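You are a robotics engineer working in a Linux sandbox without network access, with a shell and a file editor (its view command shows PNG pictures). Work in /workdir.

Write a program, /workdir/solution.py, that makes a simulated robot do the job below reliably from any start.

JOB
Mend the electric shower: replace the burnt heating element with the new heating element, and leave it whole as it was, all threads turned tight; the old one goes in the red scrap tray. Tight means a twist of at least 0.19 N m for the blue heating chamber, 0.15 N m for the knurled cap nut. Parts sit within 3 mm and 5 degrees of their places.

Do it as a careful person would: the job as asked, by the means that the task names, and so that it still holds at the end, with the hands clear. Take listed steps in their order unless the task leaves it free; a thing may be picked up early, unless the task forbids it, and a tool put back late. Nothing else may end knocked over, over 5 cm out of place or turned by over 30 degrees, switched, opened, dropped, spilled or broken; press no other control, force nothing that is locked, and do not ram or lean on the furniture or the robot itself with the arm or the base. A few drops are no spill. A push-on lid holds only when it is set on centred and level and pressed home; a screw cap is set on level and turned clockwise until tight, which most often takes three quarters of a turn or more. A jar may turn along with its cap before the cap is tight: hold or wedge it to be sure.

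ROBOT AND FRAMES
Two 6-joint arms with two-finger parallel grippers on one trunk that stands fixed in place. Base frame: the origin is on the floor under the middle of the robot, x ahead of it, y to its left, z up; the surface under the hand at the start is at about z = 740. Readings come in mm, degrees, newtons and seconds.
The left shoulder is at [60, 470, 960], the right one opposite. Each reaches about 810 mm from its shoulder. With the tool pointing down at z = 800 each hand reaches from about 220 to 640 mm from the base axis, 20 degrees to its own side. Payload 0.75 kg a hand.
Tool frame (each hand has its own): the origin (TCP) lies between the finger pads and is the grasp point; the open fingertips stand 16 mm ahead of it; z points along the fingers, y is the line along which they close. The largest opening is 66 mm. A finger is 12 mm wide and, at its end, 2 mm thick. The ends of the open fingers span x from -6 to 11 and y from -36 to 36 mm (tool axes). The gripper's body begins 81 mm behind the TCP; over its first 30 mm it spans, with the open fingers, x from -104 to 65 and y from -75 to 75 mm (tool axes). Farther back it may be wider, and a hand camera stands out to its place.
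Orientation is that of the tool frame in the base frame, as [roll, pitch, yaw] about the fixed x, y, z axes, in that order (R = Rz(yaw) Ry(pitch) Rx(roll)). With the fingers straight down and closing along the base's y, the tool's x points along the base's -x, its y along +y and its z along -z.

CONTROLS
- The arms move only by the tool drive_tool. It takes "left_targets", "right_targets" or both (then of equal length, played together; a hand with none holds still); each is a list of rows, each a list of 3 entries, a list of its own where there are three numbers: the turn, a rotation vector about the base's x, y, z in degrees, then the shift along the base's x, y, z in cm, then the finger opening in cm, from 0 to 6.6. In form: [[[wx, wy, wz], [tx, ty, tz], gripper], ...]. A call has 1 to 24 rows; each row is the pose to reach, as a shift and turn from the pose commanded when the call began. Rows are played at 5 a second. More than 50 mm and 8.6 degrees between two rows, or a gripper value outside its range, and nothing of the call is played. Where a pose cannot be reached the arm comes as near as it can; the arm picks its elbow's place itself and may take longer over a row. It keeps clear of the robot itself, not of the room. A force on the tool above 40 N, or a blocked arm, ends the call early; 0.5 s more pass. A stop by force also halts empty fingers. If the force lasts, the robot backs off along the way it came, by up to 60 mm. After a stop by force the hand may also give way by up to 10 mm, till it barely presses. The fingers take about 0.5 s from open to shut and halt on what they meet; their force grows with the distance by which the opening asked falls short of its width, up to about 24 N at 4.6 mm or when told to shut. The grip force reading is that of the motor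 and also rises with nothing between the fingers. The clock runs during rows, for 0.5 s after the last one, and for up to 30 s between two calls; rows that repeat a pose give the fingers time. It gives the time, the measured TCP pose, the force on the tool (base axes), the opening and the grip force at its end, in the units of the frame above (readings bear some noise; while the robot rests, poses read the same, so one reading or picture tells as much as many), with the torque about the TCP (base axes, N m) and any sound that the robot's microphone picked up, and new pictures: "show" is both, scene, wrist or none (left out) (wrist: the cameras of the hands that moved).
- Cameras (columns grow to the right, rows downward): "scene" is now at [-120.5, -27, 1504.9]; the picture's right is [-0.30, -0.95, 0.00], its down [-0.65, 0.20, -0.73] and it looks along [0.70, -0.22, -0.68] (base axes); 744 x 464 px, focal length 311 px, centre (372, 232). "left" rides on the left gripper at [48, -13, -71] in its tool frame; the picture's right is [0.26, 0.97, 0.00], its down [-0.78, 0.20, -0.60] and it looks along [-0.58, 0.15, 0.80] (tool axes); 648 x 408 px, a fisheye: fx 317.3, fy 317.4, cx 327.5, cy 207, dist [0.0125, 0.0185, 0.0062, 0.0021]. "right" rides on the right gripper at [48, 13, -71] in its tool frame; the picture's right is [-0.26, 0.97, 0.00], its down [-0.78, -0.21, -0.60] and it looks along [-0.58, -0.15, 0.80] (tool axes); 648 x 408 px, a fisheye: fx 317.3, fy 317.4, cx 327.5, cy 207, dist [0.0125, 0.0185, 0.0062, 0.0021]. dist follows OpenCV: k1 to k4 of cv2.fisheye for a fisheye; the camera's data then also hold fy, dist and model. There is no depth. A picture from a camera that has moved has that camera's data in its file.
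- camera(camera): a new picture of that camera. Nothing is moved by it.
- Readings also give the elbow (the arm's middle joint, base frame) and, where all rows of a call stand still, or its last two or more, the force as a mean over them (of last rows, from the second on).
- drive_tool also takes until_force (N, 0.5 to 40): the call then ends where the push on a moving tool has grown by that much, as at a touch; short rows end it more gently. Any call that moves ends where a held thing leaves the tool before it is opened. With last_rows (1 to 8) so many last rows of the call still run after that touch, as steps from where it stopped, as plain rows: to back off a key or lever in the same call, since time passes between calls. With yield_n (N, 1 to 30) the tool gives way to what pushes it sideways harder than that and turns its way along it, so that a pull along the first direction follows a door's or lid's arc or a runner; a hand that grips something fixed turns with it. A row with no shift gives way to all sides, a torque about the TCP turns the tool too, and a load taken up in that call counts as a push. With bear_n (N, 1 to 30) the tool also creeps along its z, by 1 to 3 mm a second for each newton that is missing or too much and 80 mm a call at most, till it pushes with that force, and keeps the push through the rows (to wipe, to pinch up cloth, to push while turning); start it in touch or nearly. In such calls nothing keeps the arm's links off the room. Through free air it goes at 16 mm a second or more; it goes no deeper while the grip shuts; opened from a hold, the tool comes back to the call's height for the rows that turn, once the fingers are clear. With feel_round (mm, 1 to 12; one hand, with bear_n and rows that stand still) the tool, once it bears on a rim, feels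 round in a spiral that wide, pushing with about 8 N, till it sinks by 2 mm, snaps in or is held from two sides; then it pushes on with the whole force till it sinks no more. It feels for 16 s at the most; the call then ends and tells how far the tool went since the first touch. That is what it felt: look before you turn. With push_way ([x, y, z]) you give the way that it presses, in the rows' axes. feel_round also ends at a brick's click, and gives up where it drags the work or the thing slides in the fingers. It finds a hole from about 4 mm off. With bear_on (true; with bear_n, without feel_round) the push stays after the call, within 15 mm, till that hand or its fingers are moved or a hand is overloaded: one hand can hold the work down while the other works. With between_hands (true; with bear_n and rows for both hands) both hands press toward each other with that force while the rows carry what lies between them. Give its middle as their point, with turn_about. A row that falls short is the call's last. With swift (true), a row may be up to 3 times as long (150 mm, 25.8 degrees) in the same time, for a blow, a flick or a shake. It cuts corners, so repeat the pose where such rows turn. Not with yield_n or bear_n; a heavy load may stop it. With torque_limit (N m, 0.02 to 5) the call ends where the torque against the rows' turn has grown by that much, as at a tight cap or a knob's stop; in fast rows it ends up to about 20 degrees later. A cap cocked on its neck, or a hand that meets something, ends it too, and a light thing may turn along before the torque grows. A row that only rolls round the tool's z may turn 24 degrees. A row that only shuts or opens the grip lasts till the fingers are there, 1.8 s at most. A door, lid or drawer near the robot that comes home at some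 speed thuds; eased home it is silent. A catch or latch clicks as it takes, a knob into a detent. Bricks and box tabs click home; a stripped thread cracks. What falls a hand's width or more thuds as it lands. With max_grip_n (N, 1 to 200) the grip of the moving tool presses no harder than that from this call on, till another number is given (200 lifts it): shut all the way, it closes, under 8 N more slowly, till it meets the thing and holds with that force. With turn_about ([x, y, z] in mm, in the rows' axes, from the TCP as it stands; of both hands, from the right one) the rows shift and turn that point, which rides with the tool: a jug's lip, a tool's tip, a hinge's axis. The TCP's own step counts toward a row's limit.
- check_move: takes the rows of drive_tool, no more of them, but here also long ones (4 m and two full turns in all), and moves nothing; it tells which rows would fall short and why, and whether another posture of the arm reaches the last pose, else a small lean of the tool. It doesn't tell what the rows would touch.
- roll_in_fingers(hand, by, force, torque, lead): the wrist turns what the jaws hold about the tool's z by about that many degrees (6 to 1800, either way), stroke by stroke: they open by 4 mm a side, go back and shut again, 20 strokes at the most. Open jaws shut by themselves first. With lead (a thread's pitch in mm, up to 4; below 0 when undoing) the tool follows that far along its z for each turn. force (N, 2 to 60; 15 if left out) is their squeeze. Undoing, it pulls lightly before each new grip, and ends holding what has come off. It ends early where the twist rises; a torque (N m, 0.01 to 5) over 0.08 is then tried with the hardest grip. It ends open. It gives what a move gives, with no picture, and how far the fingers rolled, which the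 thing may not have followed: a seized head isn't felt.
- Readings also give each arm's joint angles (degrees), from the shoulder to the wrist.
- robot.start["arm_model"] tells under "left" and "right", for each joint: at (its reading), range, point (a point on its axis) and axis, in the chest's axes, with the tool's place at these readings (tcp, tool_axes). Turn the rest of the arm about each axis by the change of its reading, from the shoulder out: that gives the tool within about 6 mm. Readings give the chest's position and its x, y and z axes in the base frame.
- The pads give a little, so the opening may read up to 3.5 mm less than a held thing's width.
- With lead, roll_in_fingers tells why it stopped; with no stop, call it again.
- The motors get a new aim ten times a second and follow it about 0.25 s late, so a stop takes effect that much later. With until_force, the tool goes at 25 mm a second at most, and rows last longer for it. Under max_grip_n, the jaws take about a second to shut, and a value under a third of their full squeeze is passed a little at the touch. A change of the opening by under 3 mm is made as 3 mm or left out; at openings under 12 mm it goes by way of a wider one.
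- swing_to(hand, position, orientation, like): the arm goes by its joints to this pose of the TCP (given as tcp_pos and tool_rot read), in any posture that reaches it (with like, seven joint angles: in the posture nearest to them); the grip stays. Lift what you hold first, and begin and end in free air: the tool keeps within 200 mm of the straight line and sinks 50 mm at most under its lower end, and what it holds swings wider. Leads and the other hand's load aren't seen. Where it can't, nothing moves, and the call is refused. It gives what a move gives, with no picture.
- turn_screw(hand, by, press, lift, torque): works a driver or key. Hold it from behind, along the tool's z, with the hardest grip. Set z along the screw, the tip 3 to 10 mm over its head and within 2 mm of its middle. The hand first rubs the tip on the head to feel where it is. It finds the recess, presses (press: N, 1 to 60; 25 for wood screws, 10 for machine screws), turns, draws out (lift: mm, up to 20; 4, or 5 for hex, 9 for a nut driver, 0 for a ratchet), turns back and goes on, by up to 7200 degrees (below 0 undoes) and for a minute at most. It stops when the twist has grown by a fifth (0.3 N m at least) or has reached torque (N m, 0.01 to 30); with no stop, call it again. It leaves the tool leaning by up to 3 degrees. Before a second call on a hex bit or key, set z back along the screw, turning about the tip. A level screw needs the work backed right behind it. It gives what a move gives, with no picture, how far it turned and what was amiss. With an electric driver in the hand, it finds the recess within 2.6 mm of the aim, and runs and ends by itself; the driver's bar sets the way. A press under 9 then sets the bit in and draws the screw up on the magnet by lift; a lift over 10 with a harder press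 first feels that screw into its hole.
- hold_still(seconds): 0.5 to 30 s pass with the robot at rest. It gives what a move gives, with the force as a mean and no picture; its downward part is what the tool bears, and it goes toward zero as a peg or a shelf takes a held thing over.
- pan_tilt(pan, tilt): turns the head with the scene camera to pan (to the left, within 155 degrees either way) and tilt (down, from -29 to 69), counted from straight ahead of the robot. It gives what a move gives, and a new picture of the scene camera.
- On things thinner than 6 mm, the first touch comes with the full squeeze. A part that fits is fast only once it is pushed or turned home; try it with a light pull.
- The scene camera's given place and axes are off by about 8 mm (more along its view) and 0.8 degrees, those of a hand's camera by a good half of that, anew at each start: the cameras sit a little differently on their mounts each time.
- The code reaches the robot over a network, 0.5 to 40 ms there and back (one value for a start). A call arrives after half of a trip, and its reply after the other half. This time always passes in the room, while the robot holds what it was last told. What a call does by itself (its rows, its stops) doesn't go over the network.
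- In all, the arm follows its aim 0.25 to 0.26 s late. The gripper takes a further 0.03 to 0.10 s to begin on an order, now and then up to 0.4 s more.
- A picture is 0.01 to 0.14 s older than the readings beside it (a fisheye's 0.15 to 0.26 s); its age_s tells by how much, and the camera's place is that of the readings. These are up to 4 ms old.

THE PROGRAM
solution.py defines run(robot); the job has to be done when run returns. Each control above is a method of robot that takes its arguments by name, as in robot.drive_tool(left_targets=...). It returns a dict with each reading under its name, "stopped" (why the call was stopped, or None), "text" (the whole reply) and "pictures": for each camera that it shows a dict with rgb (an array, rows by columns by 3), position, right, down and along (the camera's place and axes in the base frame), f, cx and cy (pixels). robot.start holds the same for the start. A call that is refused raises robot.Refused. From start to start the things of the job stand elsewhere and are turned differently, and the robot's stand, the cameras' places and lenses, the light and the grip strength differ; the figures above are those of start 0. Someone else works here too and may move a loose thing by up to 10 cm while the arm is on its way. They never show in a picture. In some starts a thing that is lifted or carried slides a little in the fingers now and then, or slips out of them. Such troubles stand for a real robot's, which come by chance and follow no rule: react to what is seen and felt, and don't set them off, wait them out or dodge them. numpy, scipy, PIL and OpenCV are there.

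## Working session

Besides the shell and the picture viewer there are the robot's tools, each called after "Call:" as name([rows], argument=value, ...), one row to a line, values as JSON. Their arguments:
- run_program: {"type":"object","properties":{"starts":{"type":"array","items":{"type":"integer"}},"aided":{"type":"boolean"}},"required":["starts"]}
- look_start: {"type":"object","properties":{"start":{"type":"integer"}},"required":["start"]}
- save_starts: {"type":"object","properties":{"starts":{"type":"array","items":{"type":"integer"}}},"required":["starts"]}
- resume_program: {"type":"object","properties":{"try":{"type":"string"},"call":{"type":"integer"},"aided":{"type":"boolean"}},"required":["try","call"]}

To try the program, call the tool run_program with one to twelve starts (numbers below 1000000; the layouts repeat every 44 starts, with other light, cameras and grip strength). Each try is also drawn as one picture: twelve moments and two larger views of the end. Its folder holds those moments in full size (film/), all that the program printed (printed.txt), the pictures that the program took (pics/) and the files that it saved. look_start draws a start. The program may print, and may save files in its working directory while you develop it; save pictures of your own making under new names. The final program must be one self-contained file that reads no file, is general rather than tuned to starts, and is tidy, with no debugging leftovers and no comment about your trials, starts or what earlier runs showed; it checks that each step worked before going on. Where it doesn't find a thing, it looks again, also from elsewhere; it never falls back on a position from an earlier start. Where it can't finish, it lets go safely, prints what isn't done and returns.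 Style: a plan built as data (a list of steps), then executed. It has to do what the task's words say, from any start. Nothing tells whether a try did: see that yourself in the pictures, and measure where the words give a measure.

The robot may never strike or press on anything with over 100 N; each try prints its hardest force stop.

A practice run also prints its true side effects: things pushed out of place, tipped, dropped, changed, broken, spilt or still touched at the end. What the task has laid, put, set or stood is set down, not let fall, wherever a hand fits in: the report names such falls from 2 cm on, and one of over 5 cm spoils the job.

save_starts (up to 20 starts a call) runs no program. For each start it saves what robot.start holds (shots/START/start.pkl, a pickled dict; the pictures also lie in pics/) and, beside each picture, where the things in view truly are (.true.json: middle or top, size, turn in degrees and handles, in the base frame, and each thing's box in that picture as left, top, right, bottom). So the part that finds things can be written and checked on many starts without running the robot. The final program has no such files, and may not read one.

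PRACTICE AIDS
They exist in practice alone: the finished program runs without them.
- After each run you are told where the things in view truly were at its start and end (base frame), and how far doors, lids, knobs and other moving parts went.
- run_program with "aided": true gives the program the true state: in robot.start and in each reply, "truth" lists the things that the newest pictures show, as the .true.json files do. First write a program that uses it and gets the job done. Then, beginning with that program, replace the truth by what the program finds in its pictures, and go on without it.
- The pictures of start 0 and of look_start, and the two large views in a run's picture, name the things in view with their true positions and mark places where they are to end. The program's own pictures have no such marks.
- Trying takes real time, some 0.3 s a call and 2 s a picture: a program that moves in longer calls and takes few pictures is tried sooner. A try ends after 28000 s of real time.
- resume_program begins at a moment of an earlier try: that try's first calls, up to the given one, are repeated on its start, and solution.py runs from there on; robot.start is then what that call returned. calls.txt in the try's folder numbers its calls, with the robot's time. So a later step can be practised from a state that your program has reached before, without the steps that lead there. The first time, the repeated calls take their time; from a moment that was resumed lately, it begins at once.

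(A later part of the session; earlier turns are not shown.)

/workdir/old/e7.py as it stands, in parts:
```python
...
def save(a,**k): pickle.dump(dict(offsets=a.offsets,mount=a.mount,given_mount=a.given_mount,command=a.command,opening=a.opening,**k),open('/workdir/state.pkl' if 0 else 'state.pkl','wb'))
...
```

View /workdir/runs/048_start68121/film.png

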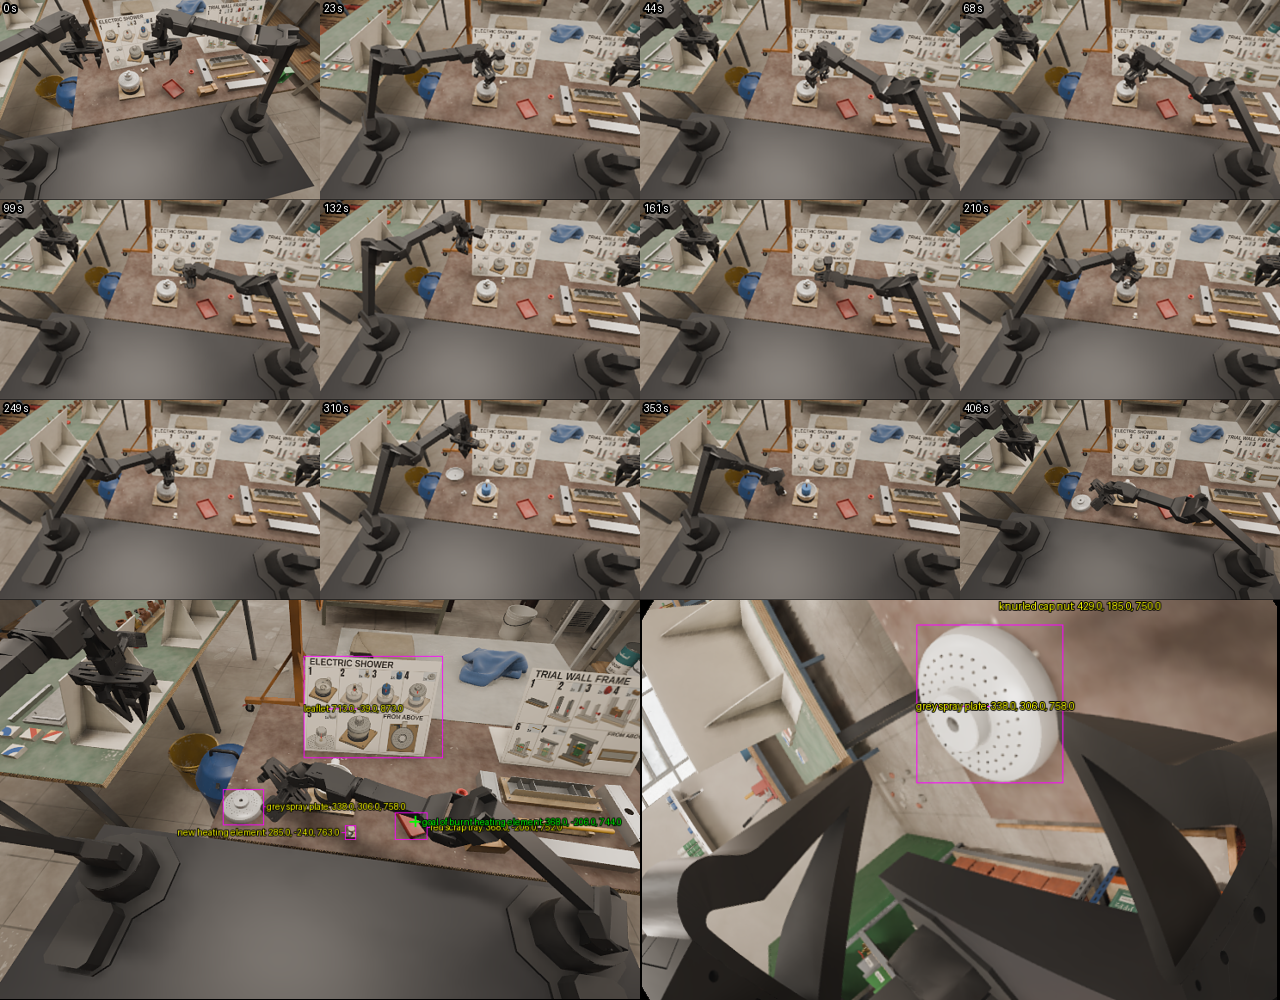

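Call:
resume_program(try="046_start65076", call=319)

```text
start 65076: the program ran to its end; ended at 1417 s after 398 calls; force stops 0; side effects: none; picture: runs/049_start65076/film.png
truly, at the start (base frame, mm): grey spray plate middle [425.0, 45.0, 840.0], turned -90.0 degrees; new heating element middle [297.0, -214.0, 749.0], turned 53.0 degrees; knurled cap nut middle [425.0, 45.0, 868.0], turned -90.0 degrees; scrap top [417.0, -110.0, 744.0], turned 44.0 degrees; red scrap tray middle [417.0, -110.0, 752.0], turned 44.0 degrees; notched timber block middle [310.0, -400.0, 765.0], turned -86.0 degrees; red grommet middle [480.0, -360.0, 749.0], turned -90.0 degrees; punched steel stud middle [465.0, -440.0, 757.0], turned -3.0 degrees; leaflet middle [616.0, 43.0, 873.0], turned -93.0 degrees
truly, at the end (base frame, mm): grey spray plate middle [425.0, 45.0, 840.0], turned 150.0 degrees; blue heating chamber middle [425.0, 45.0, 828.0], turned 42.0 degrees; knurled cap nut middle [346.0, 186.0, 750.0], turned -39.0 degrees; burnt heating element middle [417.0, -110.0, 767.0], turned -140.0 degrees; scrap top [417.0, -110.0, 744.0], turned 44.0 degrees; leaflet middle [618.0, 43.0, 873.0], turned -94.0 degrees; red scrap tray middle [417.0, -110.0, 752.0], turned 44.0 degrees; notched timber block middle [310.0, -400.0, 765.0], turned -86.0 degrees; punched steel stud middle [465.0, -440.0, 757.0], turned -3.0 degrees; yellow conduit middle [394.0, -635.0, 762.0], turned -90.0 degrees; head track middle [310.0, -660.0, 755.0], turned -92.0 degrees; red grommet middle [480.0, -360.0, 749.0], turned -90.0 degrees
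trouble (set on the spray plate): no hand can get at the spray plate
trouble (set on the spray plate): no hand can get at the spray plate
trouble (set on the spray plate): the spray plate is not where it was
```

```bash
cd /workdir; grep -v "\[v[0-9]*\]" runs/049_start65076/log.txt | cut -c1-200 | head -150
```

```text
=== 11 set on the spray plate: call 0 t=None cpu=1
tray 0.68 [ 418. -102.] 135.0
patches [(array([518., 248.]), 1.69, array([-0.03, -0.05, -0.07])), (array([826., 254.]), 5.37, array([-0.47, -0.58, -0.74])), (array([726., 838.]), 5.5, array([-0.45, -0.49, -0.53]))]
   sight spray plate [(0.34, -1.0)] p[502.42 241.65 776.58] z[ 0.05 -0.05 -1.  ] yaw-179.9
   sight spray plate [(0.61, -0.94), (0.6, -0.94), (0.59, -0.95), (0.58, -0.95), (0.58, -0.94)] p[495.18 240.86 781.33] z[ 0.32  0.08 -0.94] yaw177.6
tray 0.71 [ 418. -102.] 135.0
patches [(array([518., 248.]), 1.67, array([-0.01, -0.02, -0.05])), (array([826., 258.]), 5.22, array([-0.45, -0.56, -0.72])), (array([782., 838.]), 6.78, array([-1.17, -1.19, -1.22]))]
   sight spray plate [(0.36, -1.0)] p[501.67 241.84 776.26] z[ 0.05 -0.03 -1.  ] yaw179.9
   sight spray plate [(0.61, -0.94), (0.6, -0.94), (0.59, -0.95), (0.59, -0.95), (0.58, -0.95)] p[495.19 242.99 780.76] z[ 0.33  0.02 -0.94] yaw-180.0
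   sight spray plate [] -
   sight spray plate [(0.24, -0.97), (0.24, -0.97), (0.22, -0.9)] p[424.13  49.55 856.49] z[ 0.2   0.11 -0.97] yaw179.0
   sight spray plate [] -
   sight spray plate [] -
   sight spray plate [(0.35, -0.92)] p[429.42  75.25 856.46] z[-0.29  0.26 -0.92] yaw-177.5
   sight spray plate [(0.39, -0.98)] p[408.33  66.95 856.05] z[-0.02  0.21 -0.98] yaw-179.8
   sight spray plate [(0.35, -0.91)] p[453.81  83.66 857.84] z[-0.41  0.03 -0.91] yaw-180.0
   sight spray plate [] -
   sight spray plate [(0.26, -1.0)] p[ 428.3  -103.17  780.3 ] z[-0.01 -0.04 -1.  ] yaw-180.0
   sight spray plate [(0.25, -0.92), (0.23, -0.92), (0.21, -0.92), (0.17, -0.99)] p[ 409.87 -106.8   783.26] z[-0.28 -0.28 -0.92] yaw178.5
tray 0.7 [ 420. -102.] 135.0
patches [(array([518., 248.]), 1.67, array([-0.01, -0.02, -0.05])), (array([826., 258.]), 5.25, array([-0.46, -0.57, -0.73])), (array([786., 838.]), 6.8, array([-1.18, -1.21, -1.24]))]
   sight spray plate [] -
   sight spray plate [(0.19, -1.0), (0.19, -0.99)] p[448.18  89.58 778.04] z[-0.03  0.03 -1.  ] yaw-180.0
   sight spray plate [] -
   sight spray plate [(0.27, -0.99), (0.27, -0.99), (0.26, -0.9), (0.22, -0.99), (0.21, -0.99)] p[570.95  96.18 781.41] z[-0.04  0.15 -0.99] yaw-179.7
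   sight spray plate [] -
   sight spray plate [] -
   sight spray plate [] -
   sight spray plate [] -
   sight spray plate [] -
   sight spray plate [] -
   sight spray plate [] -
   sight spray plate [] -
   sight spray plate [] -
   sight spray plate [] -
   sight spray plate [] -
   sight spray plate [(0.11, -0.92)] p[236.79 191.67 779.6 ] z[ 0.02 -0.39 -0.92] yaw-179.5
   sight spray plate [] -
   sight spray plate [(0.13, -0.97)] p[235.01  97.43 783.97] z[ 0.22  0.08 -0.97] yaw178.9
   sight spray plate [] -
   sight spray plate [(0.11, -0.97)] p[237.08 246.25 781.16] z[-0.21 -0.08 -0.97] yaw179.0
   sight spray plate [] -
   sight spray plate [(0.13, -0.96)] p[232.57  60.67 783.64] z[ 0.28 -0.04 -0.96] yaw-179.8
   sight spray plate [(0.34, -1.0)] p[415.14 -93.18 777.95] z[-0.03  0.06 -1.  ] yaw179.8
   sight spray plate [(0.27, -0.93), (0.25, -0.99), (0.24, -1.0), (0.24, -0.99), (0.24, -0.99)] p[404.15 -95.28 777.51] z[-0.26 -0.26 -0.93] yaw177.7
tray 0.71 [ 418. -102.] 135.0
patches [(array([514., 248.]), 1.65, array([-0.02, -0.04, -0.07])), (array([ 878., -310.]), 2.57, array([-0.04, -0.06, -0.09])), (array([ 878., -436.]), 2.81, array([-0.02, -0.04, -0.07]))]
   sight spray plate [(0.4, -0.99)] p[500.53 243.47 778.41] z[ 0.12 -0.08 -0.99] yaw-179.8
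   sight spray plate [(0.63, -0.95), (0.62, -0.95), (0.55, -0.93), (0.55, -0.95), (0.54, -0.95)] p[494.6  243.13 781.75] z[ 0.31 -0.01 -0.95] yaw-179.7
   choose spray plate inf None
trouble (set on the spray plate): no hand can get at the spray plate
tray 0.71 [ 420. -102.] 135.0
patches [(array([518., 248.]), 1.68, array([-0.01, -0.02, -0.05])), (array([826., 258.]), 5.24, array([-0.46, -0.56, -0.72])), (array([770., 838.]), 6.74, array([-1.12, -1.15, -1.18]))]
   sight spray plate [(0.36, -1.0)] p[502.01 242.11 776.9 ] z[ 0.05 -0.04 -1.  ] yaw179.9
   sight spray plate [(0.6, -0.95), (0.59, -0.95), (0.58, -0.95), (0.57, -0.95), (0.57, -0.93)] p[495.39 242.84 780.59] z[ 0.32  0.02 -0.95] yaw179.8
tray 0.71 [ 418. -102.] 135.0
patches [(array([518., 248.]), 1.67, array([-0.01, -0.02, -0.05])), (array([826., 258.]), 5.23, array([-0.45, -0.56, -0.72])), (array([768., 838.]), 6.74, array([-1.12, -1.15, -1.19]))]
   sight spray plate [(0.41, -1.0)] p[501.07 242.64 776.21] z[ 0.06 -0.07 -1.  ] yaw-179.9
   sight spray plate [(0.59, -0.95), (0.59, -0.94), (0.59, -0.95), (0.57, -0.94), (0.56, -0.95)] p[495.39 243.09 780.69] z[ 0.32  0.02 -0.95] yaw179.8
   sight spray plate [] -
   sight spray plate [(0.27, -0.95), (0.25, -0.93), (0.25, -0.91), (0.21, -0.99)] p[423.09  49.38 856.81] z[ 0.28  0.1  -0.95] yaw178.1
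   sight spray plate [] -
   sight spray plate [] -
   sight spray plate [(0.35, -0.92)] p[428.84  75.05 856.72] z[-0.29  0.27 -0.92] yaw-177.4
   sight spray plate [(0.38, -0.98), (0.33, -0.98), (0.3, -0.98)] p[408.27  68.89 856.41] z[ 0.    0.18 -0.98] yaw180.0
   sight spray plate [(0.34, -0.9)] p[456.3   84.17 855.94] z[-0.43  0.03 -0.9 ] yaw-179.8
   sight spray plate [] -
   sight spray plate [(0.23, -1.0)] p[ 427.83 -102.66  783.34] z[-0.01 -0.02 -1.  ] yaw-179.7
   sight spray plate [(0.26, -0.92), (0.24, -0.91), (0.21, -0.92), (0.19, -1.0), (0.17, -0.99)] p[ 409.73 -107.34  783.17] z[-0.25 -0.31 -0.92] yaw178.6
tray 0.71 [ 420. -102.] 135.0
patches [(array([518., 248.]), 1.67, array([-0.01, -0.02, -0.05])), (array([826., 258.]), 5.23, array([-0.45, -0.56, -0.72])), (array([790., 838.]), 6.84, array([-1.2 , -1.23, -1.26]))]
   sight spray plate [] -
   sight spray plate [(0.19, -0.92)] p[458.31  92.46 779.73] z[-0.29  0.27 -0.92] yaw-177.5
   sight spray plate [] -
   sight spray plate [(0.23, -0.99)] p[554.91  70.45 780.51] z[-0.03  0.14 -0.99] yaw-179.7
   sight spray plate [] -
   sight spray plate [] -
   sight spray plate [] -
   sight spray plate [] -
   sight spray plate [] -
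   sight spray plate [] -
   sight spray plate [] -
   sight spray plate [] -
   sight spray plate [] -
   sight spray plate [(0.19, -0.91)] p[378.43  52.74 780.78] z[-0.31 -0.27 -0.91] yaw177.1
   sight spray plate [] -
   sight spray plate [(0.1, -0.99)] p[237.21 198.1  782.24] z[-0.04 -0.16 -0.99] yaw179.6
   sight spray plate [] -
   sight spray plate [(0.12, -0.97)] p[235.37  82.25 781.31] z[ 0.17  0.18 -0.97] yaw178.9
   sight spray plate [] -
   sight spray plate [(0.09, -0.97)] p[237.11 246.48 783.17] z[-0.24  0.01 -0.97] yaw-179.9
   sight spray plate [] -
   sight spray plate [] -
   sight spray plate [(0.32, -1.0)] p[415.11 -93.06 778.71] z[-0.04  0.03 -1.  ] yaw-179.9
   sight spray plate [(0.28, -0.98), (0.26, -0.99), (0.25, -0.99), (0.25, -1.0), (0.25, -1.0)] p[416.37 -90.63 781.9 ] z[ 0.1   0.15 -0.98] yaw179.7
tray 0.71 [ 420. -102.] 135.0
patches [(array([514., 248.]), 1.65, array([-0.02, -0.04, -0.07])), (array([ 878., -310.]), 2.57, array([-0.03, -0.05, -0.09])), (array([ 876., -430.]), 2.77, array([-0.01, -0.03, -0.06]))]
   sight spray plate [(0.41, -1.0)] p[501.38 243.1  777.8 ] z[ 0.07 -0.05 -1.  ] yaw180.0
   sight spray plate [(0.67, -0.94), (0.64, -0.94), (0.62, -0.95), (0.59, -0.95), (0.54, -0.95)] p[494.72 242.79 780.57] z[ 0.34  0.01 -0.94] yaw179.5
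   choose spray plate inf None
trouble (set on the spray plate): no hand can get at the spray plate
tray 0.71 [ 420. -102.] 135.0
patches [(array([518., 248.]), 1.67, array([-0.01, -0.02, -0.05])), (array([826., 258.]), 5.22, array([-0.45, -0.56, -0.72])), (array([766., 838.]), 6.76, array([-1.12, -1.15, -1.19]))]
   sight spray plate [(0.36, -1.0)] p[501.9  242.44 776.55] z[ 0.06 -0.05 -1.  ] yaw179.9
   sight spray plate [(0.63, -0.94), (0.63, -0.95), (0.61, -0.95), (0.61, -0.95), (0.6, -0.95)] p[494.98 241.21 781.23] z[ 0.33  0.07 -0.94] yaw178.4
   choose spray plate 128.6 ('left', 25, 'p[484.68 297.92 781.94] z[-0.49 -0.13 -0.86] yaw-166.3', 28.0)
   sight spray plate [(0.48, -0.93)] p[491.48 241.06 783.31] z[ 0.36  0.09 -0.93] yaw178.2
trouble (set on the spray plate): the spray plate is not where it was
   way 17 True 1057.6521261515443
tray 0.71 [ 420. -102.] 135.0
patches [(array([518., 248.]), 1.43, array([-0.01, -0.02, -0.05])), (array([826., 258.]), 5.1, array([-0.46, -0.57, -0.73])), (array([774., 838.]), 6.56, array([-1.15, -1.18, -1.21]))]
   sight spray plate [(0.4, -0.99)] p[500.6  242.94 776.88] z[ 0.08 -0.06 -0.99] yaw-154.4
   sight spray plate [(0.6, -0.95), (0.59, -0.94), (0.59, -0.94), (0.59, -0.95), (0.58, -0.95)] p[495.24 241.07 781.43] z[ 0.31  0.08 -0.95] yaw178.0
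   choose spray plate 128.2 ('left', 25, 'p[485.22 297.81 782.75] z[-0.5  -0.12 -0.86] yaw-166.2', 28.0)
   sight spray plate [(0.72, -0.95)] p[495.2  242.24 782.28] z[ 0.32  0.03 -0.95] yaw178.0
   gripped [-0.05 -0.07  1.07] t=1332.3 left p[485.86 299.05 782.2 ] tilt[-28.83  -8.96] F[-0.9  0.1  2.6] T[-0.17 -0.07 -0.03] w2.9 
   sight spray plate [(0.57, 0.52)] p[423.82 321.32 822.56] z[0.35 0.78 0.52] yaw92.7
   hold changed by [ 2.86  7.57  0.1   0.25 -0.63  1.4 ]
   on edge [367.95 337.9  794.34] p[424.46 323.58 787.52] z[0.34 0.78 0.52] yaw93.5 t=1352.4 left p[368.31 337.56 791.01] tilt[22.96 49.02] F[-1.1  1.6  0.9] T[0.06 0.   0.01] w2.6 
tray 0.7 [ 418. -102.] 135.0
patches [(array([438., 306.]), 0.35, array([ 0.01, -0.  , -0.02])), (array([604., 102.]), 4.92, array([-0.53, -0.62, -0.76])), (array([824., 266.]), 5.12, array([-0.47, -0.58, -0.74]))]
   sight spray plate p[423.6  304.77 739.09] z[ 0. -0.  1.] yaw17.5
   sight spray plate p[422.55 303.91 739.39] z[0. 0. 1.] yaw17.6
   gripped [1.14 0.32 1.  ] t=1389.8 left p[423.69 304.23 782.39] tilt[-0.17  0.05] F[ 1.1 -0.6 -0.2] T[ 0.08  0.04 -0.03] w42.9 
   sight spray plate p[429.73  54.44 875.56] z[ 0.01 -0.01  1.  ] yaw0.6
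   hold changed by [-0.66 -0.65 -0.17 -0.04  0.24 -0.29]
   over [428.93  52.17 864.17] t=1403.7 left p[428.91  52.32 894.11] tilt[0.15 0.1 ] F[ 1.3 -1.6  0.8] T[ 0.07  0.02 -0.01] w42.9 
   on 864.2 t=1413.1 left p[429.26  52.12 864.16] tilt[-0.01  0.26] F[ 1.3 -0.2 10.2] T[ 0.07  0.38 -0.04] w42.9 
   sight spray plate p[428.1   52.68 821.22] z[ 0. -0.  1.] yaw0.5
   seated? [-0.34  1.1   0.22  0.02  0.14 -0.06]
done: set on the spray plate
=== 12 screw on the cap nut: call 398 t=None cpu=176
```

```bash
cd /workdir && python3 final.py && grep -c DEBUG solution.py; wc -l solution.py; uptime
```

```text
unused ['_', 'run']
undefined []
  local unused in on_edge {'pose'}
  local unused in edges {'pose'}
  local unused in plausible {'view', 'pose'}
  local unused in turned_away {'view'}
  local unused in attitude {'standing'}
  local unused in edges {'pose'}
  local unused in sight_at_rest {'tilt'}
2097 lines; over 120: 0 longest 120
0
2096 solution.py
 14:03:07 up 22:26,  0 users,  load average: 0.00, 0.05, 0.07
```

Call:
run_program(starts=[80002,81017,82032,83047,84062,85077,86092,87107,88122,89137])

```text
start 80002: the program ran to its end; ended at 638 s after 415 calls; force stops 0; side effects: none; picture: runs/050_start80002/film.png
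truly, at the start (base frame, mm): grey spray plate middle [425.0, 45.0, 840.0], turned -90.0 degrees; new heating element middle [281.0, -100.0, 749.0], turned -26.0 degrees; knurled cap nut middle [425.0, 45.0, 868.0], turned -90.0 degrees; scrap top [491.0, -95.0, 744.0], turned -88.0 degrees; red scrap tray middle [491.0, -95.0, 752.0], turned -88.0 degrees; notched timber block middle [310.0, -400.0, 765.0], turned -86.0 degrees; red grommet middle [480.0, -360.0, 749.0], turned -90.0 degrees; leaflet middle [695.0, -60.0, 873.0], turned -97.0 degrees; punched steel stud middle [465.0, -440.0, 757.0], turned -3.0 degrees
truly, at the end (base frame, mm): grey spray plate middle [425.0, 45.0, 840.0], turned -90.0 degrees; knurled cap nut middle [425.0, 45.0, 868.0], turned 154.0 degrees; burnt heating element middle [461.0, -97.0, 767.0], turned -139.0 degrees; scrap top [491.0, -95.0, 744.0], turned -88.0 degrees; notched timber block middle [310.0, -400.0, 765.0], turned -86.0 degrees; punched steel stud middle [465.0, -440.0, 757.0], turned -3.0 degrees; yellow conduit middle [394.0, -635.0, 762.0], turned -90.0 degrees; head track middle [310.0, -660.0, 755.0], turned -92.0 degrees; red grommet middle [480.0, -360.0, 749.0], turned -90.0 degrees
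done: find the shower
done: measure the shower
done: match the right arm to the left
done: stand the new element ready
done: take off the cap nut
done: take off the spray plate
done: take off the heating chamber
done: see how the burnt element sits
done: put the burnt element in the scrap tray
done: plug in the new element
done: screw on the heating chamber
done: set on the spray plate
done: screw on the cap nut
done: take the hands clear

start 81017: the program ran to its end; ended at 663 s after 419 calls; force stops 0; side effects: none; picture: runs/050_start81017/film.png
truly, at the start (base frame, mm): grey spray plate middle [375.0, -5.0, 840.0], turned -90.0 degrees; new heating element middle [262.0, 45.0, 749.0], turned -21.0 degrees; knurled cap nut middle [375.0, -5.0, 868.0], turned -90.0 degrees; scrap top [316.0, -173.0, 744.0], turned -156.0 degrees; red scrap tray middle [316.0, -173.0, 752.0], turned -156.0 degrees; leaflet middle [604.0, -2.0, 873.0], turned -82.0 degrees
truly, at the end (base frame, mm): grey spray plate middle [375.0, -6.0, 840.0], turned -90.0 degrees; knurled cap nut middle [375.0, -5.0, 868.0], turned -24.0 degrees; burnt heating element middle [308.0, -164.0, 767.0], turned -158.0 degrees; scrap top [316.0, -173.0, 744.0], turned -156.0 degrees; notched timber block middle [260.0, -450.0, 765.0], turned -86.0 degrees; punched steel stud middle [415.0, -490.0, 757.0], turned -3.0 degrees; red grommet middle [430.0, -410.0, 749.0], turned -90.0 degrees; yellow conduit middle [344.0, -685.0, 762.0], turned -90.0 degrees; head track middle [260.0, -710.0, 755.0], turned -92.0 degrees; red scrap tray middle [316.0, -173.0, 752.0], turned -156.0 degrees
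done: find the shower
done: measure the shower
done: match the right arm to the left
done: stand the new element ready
done: take off the cap nut
done: take off the spray plate
done: take off the heating chamber
done: see how the burnt element sits
done: put the burnt element in the scrap tray
done: plug in the new element
done: screw on the heating chamber
done: set on the spray plate
done: screw on the cap nut
done: take the hands clear

start 82032: the program ran to its end; ended at 638 s after 410 calls; force stops 0; side effects: none; picture: runs/050_start82032/film.png
truly, at the start (base frame, mm): grey spray plate middle [425.0, 45.0, 840.0], turned -90.0 degrees; new heating element middle [317.0, 1.0, 749.0], turned -168.0 degrees; knurled cap nut middle [425.0, 45.0, 868.0], turned -90.0 degrees; scrap top [386.0, -120.0, 744.0], turned 93.0 degrees; red scrap tray middle [386.0, -120.0, 752.0], turned 93.0 degrees; leaflet middle [613.0, 116.0, 873.0], turned -93.0 degrees; notched timber block middle [310.0, -400.0, 765.0], turned -86.0 degrees; red grommet middle [480.0, -360.0, 749.0], turned -90.0 degrees; punched steel stud middle [465.0, -440.0, 757.0], turned -3.0 degrees
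truly, at the end (base frame, mm): grey spray plate middle [426.0, 45.0, 840.0], turned -90.0 degrees; knurled cap nut middle [425.0, 45.0, 868.0], turned 71.0 degrees; burnt heating element middle [387.0, -123.0, 767.0], turned -158.0 degrees; scrap top [386.0, -121.0, 744.0], turned 93.0 degrees; notched timber block middle [310.0, -400.0, 765.0], turned -86.0 degrees; punched steel stud middle [465.0, -440.0, 757.0], turned -3.0 degrees; yellow conduit middle [394.0, -635.0, 762.0], turned -90.0 degrees; head track middle [310.0, -660.0, 755.0], turned -92.0 degrees; red grommet middle [480.0, -360.0, 749.0], turned -90.0 degrees
done: find the shower
done: measure the shower
done: match the right arm to the left
done: stand the new element ready
done: take off the cap nut
done: take off the spray plate
done: take off the heating chamber
done: see how the burnt element sits
done: put the burnt element in the scrap tray
done: plug in the new element
done: screw on the heating chamber
done: set on the spray plate
done: screw on the cap nut
done: take the hands clear

start 83047: the program ran to its end; ended at 642 s after 398 calls; force stops 0; side effects: none; picture: runs/050_start83047/film.png
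truly, at the start (base frame, mm): grey spray plate middle [425.0, 45.0, 840.0], turned -90.0 degrees; new heating element middle [407.0, -268.0, 749.0], turned 46.0 degrees; knurled cap nut middle [425.0, 45.0, 868.0], turned -90.0 degrees; scrap top [417.0, -132.0, 744.0], turned 93.0 degrees; red scrap tray middle [417.0, -132.0, 752.0], turned 93.0 degrees; leaflet middle [642.0, 133.0, 873.0], turned -97.0 degrees; notched timber block middle [310.0, -400.0, 765.0], turned -86.0 degrees; red grommet middle [480.0, -360.0, 749.0], turned -90.0 degrees; punched steel stud middle [465.0, -440.0, 757.0], turned -3.0 degrees
truly, at the end (base frame, mm): grey spray plate middle [426.0, 45.0, 840.0], turned -92.0 degrees; knurled cap nut middle [425.0, 45.0, 868.0], turned 58.0 degrees; burnt heating element middle [422.0, -134.0, 767.0], turned -140.0 degrees; scrap top [417.0, -132.0, 744.0], turned 93.0 degrees; notched timber block middle [310.0, -400.0, 765.0], turned -86.0 degrees; punched steel stud middle [465.0, -440.0, 757.0], turned -3.0 degrees; yellow conduit middle [394.0, -635.0, 762.0], turned -90.0 degrees; head track middle [310.0, -660.0, 755.0], turned -92.0 degrees; red grommet middle [480.0, -360.0, 749.0], turned -90.0 degrees
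done: find the shower
done: measure the shower
done: match the right arm to the left
done: stand the new element ready
done: take off the cap nut
done: take off the spray plate
done: take off the heating chamber
done: see how the burnt element sits
done: put the burnt element in the scrap tray
done: plug in the new element
done: screw on the heating chamber
done: set on the spray plate
done: screw on the cap nut
done: take the hands clear

start 84062: the program ran to its end; ended at 733 s after 480 calls; force stops 0; side effects: none; picture: runs/050_start84062/film.png
truly, at the start (base frame, mm): grey spray plate middle [425.0, 95.0, 840.0], turned -90.0 degrees; new heating element middle [386.0, -59.0, 749.0], turned 34.0 degrees; knurled cap nut middle [425.0, 95.0, 868.0], turned -90.0 degrees; scrap top [366.0, -202.0, 744.0], turned -173.0 degrees; red scrap tray middle [366.0, -202.0, 752.0], turned -173.0 degrees; notched timber block middle [310.0, -350.0, 765.0], turned -86.0 degrees; red grommet middle [480.0, -310.0, 749.0], turned -90.0 degrees; punched steel stud middle [465.0, -390.0, 757.0], turned -3.0 degrees; leaflet middle [636.0, 185.0, 873.0], turned -94.0 degrees
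truly, at the end (base frame, mm): grey spray plate middle [426.0, 95.0, 840.0], turned -91.0 degrees; knurled cap nut middle [425.0, 95.0, 868.0], turned -101.0 degrees; burnt heating element middle [351.0, -180.0, 767.0], turned -161.0 degrees; scrap top [366.0, -202.0, 744.0], turned -173.0 degrees; notched timber block middle [310.0, -350.0, 765.0], turned -86.0 degrees; yellow conduit middle [394.0, -585.0, 762.0], turned -90.0 degrees; head track middle [310.0, -610.0, 755.0], turned -92.0 degrees; punched steel stud middle [465.0, -390.0, 757.0], turned -3.0 degrees; red grommet middle [480.0, -310.0, 749.0], turned -90.0 degrees; red scrap tray middle [366.0, -202.0, 752.0], turned -173.0 degrees
done: find the shower
done: measure the shower
done: match the right arm to the left
done: stand the new element ready
done: take off the cap nut
trouble (take off the spray plate): the spray plate slipped from the fingers
done: take off the spray plate
done: take off the heating chamber
done: see how the burnt element sits
done: put the burnt element in the scrap tray
trouble (plug in the new element): the new element lies askew in the fingers
done: plug in the new element
done: screw on the heating chamber
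done: set on the spray plate
done: screw on the cap nut
done: take the hands clear

start 85077: the program ran to its end; ended at 676 s after 415 calls; force stops 0; side effects: none; picture: runs/050_start85077/film.png
truly, at the start (base frame, mm): grey spray plate middle [425.0, 145.0, 840.0], turned -90.0 degrees; new heating element middle [436.0, 13.0, 749.0], turned 174.0 degrees; knurled cap nut middle [425.0, 145.0, 868.0], turned -90.0 degrees; scrap top [369.0, -137.0, 744.0], turned -61.0 degrees; leaflet middle [617.0, 165.0, 873.0], turned -95.0 degrees; red scrap tray middle [369.0, -137.0, 752.0], turned -61.0 degrees; notched timber block middle [310.0, -300.0, 765.0], turned -86.0 degrees; red grommet middle [480.0, -260.0, 749.0], turned -90.0 degrees
truly, at the end (base frame, mm): grey spray plate middle [424.0, 145.0, 840.0], turned -90.0 degrees; knurled cap nut middle [425.0, 145.0, 868.0], turned -68.0 degrees; burnt heating element middle [369.0, -135.0, 767.0], turned -160.0 degrees; scrap top [369.0, -137.0, 744.0], turned -61.0 degrees; head track middle [310.0, -560.0, 755.0], turned -92.0 degrees; yellow conduit middle [394.0, -535.0, 762.0], turned -90.0 degrees; notched timber block middle [310.0, -300.0, 765.0], turned -86.0 degrees; punched steel stud middle [465.0, -340.0, 757.0], turned -3.0 degrees; red grommet middle [480.0, -260.0, 749.0], turned -90.0 degrees
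done: find the shower
done: measure the shower
done: match the right arm to the left
done: stand the new element ready
done: take off the cap nut
done: take off the spray plate
done: take off the heating chamber
done: see how the burnt element sits
done: put the burnt element in the scrap tray
done: plug in the new element
done: screw on the heating chamber
done: set on the spray plate
done: screw on the cap nut
done: take the hands clear

start 86092: the program ran to its end; ended at 698 s after 418 calls; force stops 0; side effects: none; picture: runs/050_start86092/film.png
truly, at the start (base frame, mm): grey spray plate middle [525.0, 145.0, 840.0], turned -90.0 degrees; new heating element middle [370.0, -97.0, 749.0], turned 77.0 degrees; knurled cap nut middle [525.0, 145.0, 868.0], turned -90.0 degrees; scrap top [484.0, -56.0, 744.0], turned 136.0 degrees; red scrap tray middle [484.0, -56.0, 752.0], turned 136.0 degrees; notched timber block middle [410.0, -300.0, 765.0], turned -86.0 degrees; red grommet middle [580.0, -260.0, 749.0], turned -90.0 degrees; punched steel stud middle [565.0, -340.0, 757.0], turned -3.0 degrees; leaflet middle [703.0, 182.0, 873.0], turned -90.0 degrees
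truly, at the end (base frame, mm): grey spray plate middle [526.0, 144.0, 840.0], turned -93.0 degrees; knurled cap nut middle [525.0, 145.0, 868.0], turned 46.0 degrees; burnt heating element middle [483.0, -55.0, 767.0], turned -159.0 degrees; scrap top [484.0, -56.0, 744.0], turned 136.0 degrees; head track middle [410.0, -560.0, 755.0], turned -92.0 degrees; yellow conduit middle [494.0, -535.0, 762.0], turned -90.0 degrees; notched timber block middle [410.0, -300.0, 765.0], turned -86.0 degrees; punched steel stud middle [565.0, -340.0, 757.0], turned -3.0 degrees
done: find the shower
done: measure the shower
done: match the right arm to the left
done: stand the new element ready
done: take off the cap nut
done: take off the spray plate
done: take off the heating chamber
done: see how the burnt element sits
done: put the burnt element in the scrap tray
done: plug in the new element
done: screw on the heating chamber
done: set on the spray plate
done: screw on the cap nut
done: take the hands clear

start 87107: the program ran to its end; ended at 732 s after 464 calls; force stops 3, the hardest at 40 N; side effects: none; picture: runs/050_start87107/film.png
truly, at the start (base frame, mm): grey spray plate middle [525.0, 145.0, 840.0], turned -90.0 degrees; new heating element middle [383.0, 59.0, 749.0], turned -2.0 degrees; knurled cap nut middle [525.0, 145.0, 868.0], turned -90.0 degrees; scrap top [507.0, -42.0, 744.0], turned 31.0 degrees; red scrap tray middle [507.0, -42.0, 752.0], turned 31.0 degrees; notched timber block middle [410.0, -300.0, 765.0], turned -86.0 degrees; leaflet middle [721.0, 182.0, 873.0], turned -88.0 degrees
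truly, at the end (base frame, mm): grey spray plate middle [525.0, 145.0, 840.0], turned -90.0 degrees; knurled cap nut middle [525.0, 145.0, 868.0], turned -119.0 degrees; burnt heating element middle [512.0, -48.0, 767.0], turned -160.0 degrees; scrap top [507.0, -42.0, 744.0], turned 31.0 degrees; head track middle [410.0, -560.0, 755.0], turned -92.0 degrees; notched timber block middle [410.0, -300.0, 765.0], turned -86.0 degrees; yellow conduit middle [494.0, -535.0, 762.0], turned -90.0 degrees; punched steel stud middle [565.0, -340.0, 757.0], turned -3.0 degrees
done: find the shower
done: measure the shower
done: match the right arm to the left
done: stand the new element ready
done: take off the cap nut
done: take off the spray plate
trouble (take off the heating chamber): the left arm was stopped in row 15 (left hand): the force on the tool passed its limit at 40 N (the readings are from after the stop); the commanded pose is now the measured one
trouble (take off the heating chamber): the left arm was stopped in row 15 (left hand): the force on the tool passed its limit at 40 N (the readings are from after the stop); the commanded pose is now the measured one
trouble (take off the heating chamber): the left arm was stopped in row 7 (left hand): the force on the tool passed its limit at 40 N (the readings are from after the stop); the commanded pose is now the measured one
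done: take off the heating chamber
done: see how the burnt element sits
done: put the burnt element in the scrap tray
done: plug in the new element
done: screw on the heating chamber
done: set on the spray plate
done: screw on the cap nut
done: take the hands clear

start 88122: the program ran to its end; ended at 736 s after 465 calls; force stops 0; side effects: none; picture: runs/050_start88122/film.png
truly, at the start (base frame, mm): grey spray plate middle [475.0, 95.0, 840.0], turned -90.0 degrees; new heating element middle [525.0, -98.0, 749.0], turned -84.0 degrees; knurled cap nut middle [475.0, 95.0, 868.0], turned -90.0 degrees; scrap top [387.0, -87.0, 744.0], turned 162.0 degrees; red scrap tray middle [387.0, -87.0, 752.0], turned 162.0 degrees; notched timber block middle [360.0, -350.0, 765.0], turned -86.0 degrees
truly, at the end (base frame, mm): grey spray plate middle [475.0, 96.0, 840.0], turned -92.0 degrees; knurled cap nut middle [475.0, 95.0, 868.0], turned -151.0 degrees; burnt heating element middle [389.0, -92.0, 767.0], turned -177.0 degrees; scrap top [387.0, -87.0, 744.0], turned 162.0 degrees; notched timber block middle [360.0, -350.0, 765.0], turned -86.0 degrees; head track middle [360.0, -610.0, 755.0], turned -92.0 degrees; yellow conduit middle [444.0, -585.0, 762.0], turned -90.0 degrees; punched steel stud middle [515.0, -390.0, 757.0], turned -3.0 degrees; red grommet middle [530.0, -310.0, 749.0], turned -90.0 degrees
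done: find the shower
done: measure the shower
done: match the right arm to the left
done: stand the new element ready
done: take off the cap nut
trouble (take off the spray plate): the left arm was stopped in row 6 (left hand): the held thing left the tool; the commanded pose is now the measured one
trouble (letting go): the spray plate slipped from the fingers
done: take off the spray plate
done: take off the heating chamber
done: see how the burnt element sits
done: put the burnt element in the scrap tray
done: plug in the new element
done: screw on the heating chamber
done: set on the spray plate
done: screw on the cap nut
done: take the hands clear

start 89137: the program ran to its end; ended at 641 s after 418 calls; force stops 0; side effects: none; picture: runs/050_start89137/film.png
truly, at the start (base frame, mm): grey spray plate middle [425.0, 45.0, 840.0], turned -90.0 degrees; new heating element middle [296.0, 35.0, 749.0], turned -48.0 degrees; knurled cap nut middle [425.0, 45.0, 868.0], turned -90.0 degrees; scrap top [390.0, -108.0, 744.0], turned -76.0 degrees; red scrap tray middle [390.0, -108.0, 752.0], turned -76.0 degrees; notched timber block middle [310.0, -400.0, 765.0], turned -86.0 degrees; red grommet middle [480.0, -360.0, 749.0], turned -90.0 degrees; leaflet middle [678.0, 102.0, 873.0], turned -102.0 degrees; punched steel stud middle [465.0, -440.0, 757.0], turned -3.0 degrees
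truly, at the end (base frame, mm): grey spray plate middle [426.0, 44.0, 840.0], turned -91.0 degrees; knurled cap nut middle [425.0, 45.0, 868.0], turned 60.0 degrees; burnt heating element middle [393.0, -110.0, 767.0], turned -161.0 degrees; scrap top [390.0, -108.0, 744.0], turned -76.0 degrees; notched timber block middle [310.0, -400.0, 765.0], turned -86.0 degrees; punched steel stud middle [465.0, -440.0, 757.0], turned -3.0 degrees; yellow conduit middle [394.0, -635.0, 762.0], turned -90.0 degrees; head track middle [310.0, -660.0, 755.0], turned -92.0 degrees; red grommet middle [480.0, -360.0, 749.0], turned -90.0 degrees
done: find the shower
done: measure the shower
done: match the right arm to the left
trouble (stand the new element ready): the new element is not where it was
done: stand the new element ready
done: take off the cap nut
done: take off the spray plate
done: take off the heating chamber
done: see how the burnt element sits
done: put the burnt element in the scrap tray
done: plug in the new element
done: screw on the heating chamber
done: set on the spray plate
done: screw on the cap nut
done: take the hands clear
```

```bash
cd /workdir && ls runs/050_start87107 && (for d in runs/050_*; do [ -f $d/solution.py ] && cmp $d/solution.py solution.py && echo same $d; done); cmp solution.py old/solution_final_e_untested.py && echo "same as tidy build"; grep -nE "DEBUG|pickle|open\(|truth|/workdir|resume" solution.py | head; grep -n "^import\|^from" solution.py; cp solution.py old/solution_final_e.py; ls runs/050_start87107/film | tail -4
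python3 - <<'EOF'
from PIL import Image, ImageDraw
import glob
fs = sorted(glob.glob('/workdir/runs/050_*/film.png'))
W, H = 640, 400
sheet = Image.new('RGB', (W*3, H*4))
for i, f in enumerate(fs):
    im = Image.open(f).convert('RGB').crop((0, 600, 640, 1000))
    ImageDraw.Draw(im).text((4, 4), f.split('/')[-2], fill=(255, 255, 0))
    sheet.paste(im, (W*(i % 3), H*(i//3)))
sheet.save('/workdir/ends050.png')
EOF
```

```text
calls.txt
film
film.png
pics
printed.txt
solution.py
same runs/050_start80002
same runs/050_start81017
same runs/050_start82032
same runs/050_start83047
same runs/050_start84062
same runs/050_start85077
same runs/050_start86092
same runs/050_start87107
same runs/050_start88122
same runs/050_start89137
same as tidy build
7:from collections import namedtuple
8:from functools import cached_property, lru_cache
9:from itertools import product
11:import cv2
12:import numpy as np
13:from numpy.linalg import inv, norm
14:from scipy import ndimage
15:from scipy.optimize import least_squares
16:from scipy.spatial import cKDTree
17:from scipy.spatial.distance import cdist
18:from scipy.spatial.transform import Rotation
08_460s.png
09_539s.png
10_632s.png
11_732s.png
```

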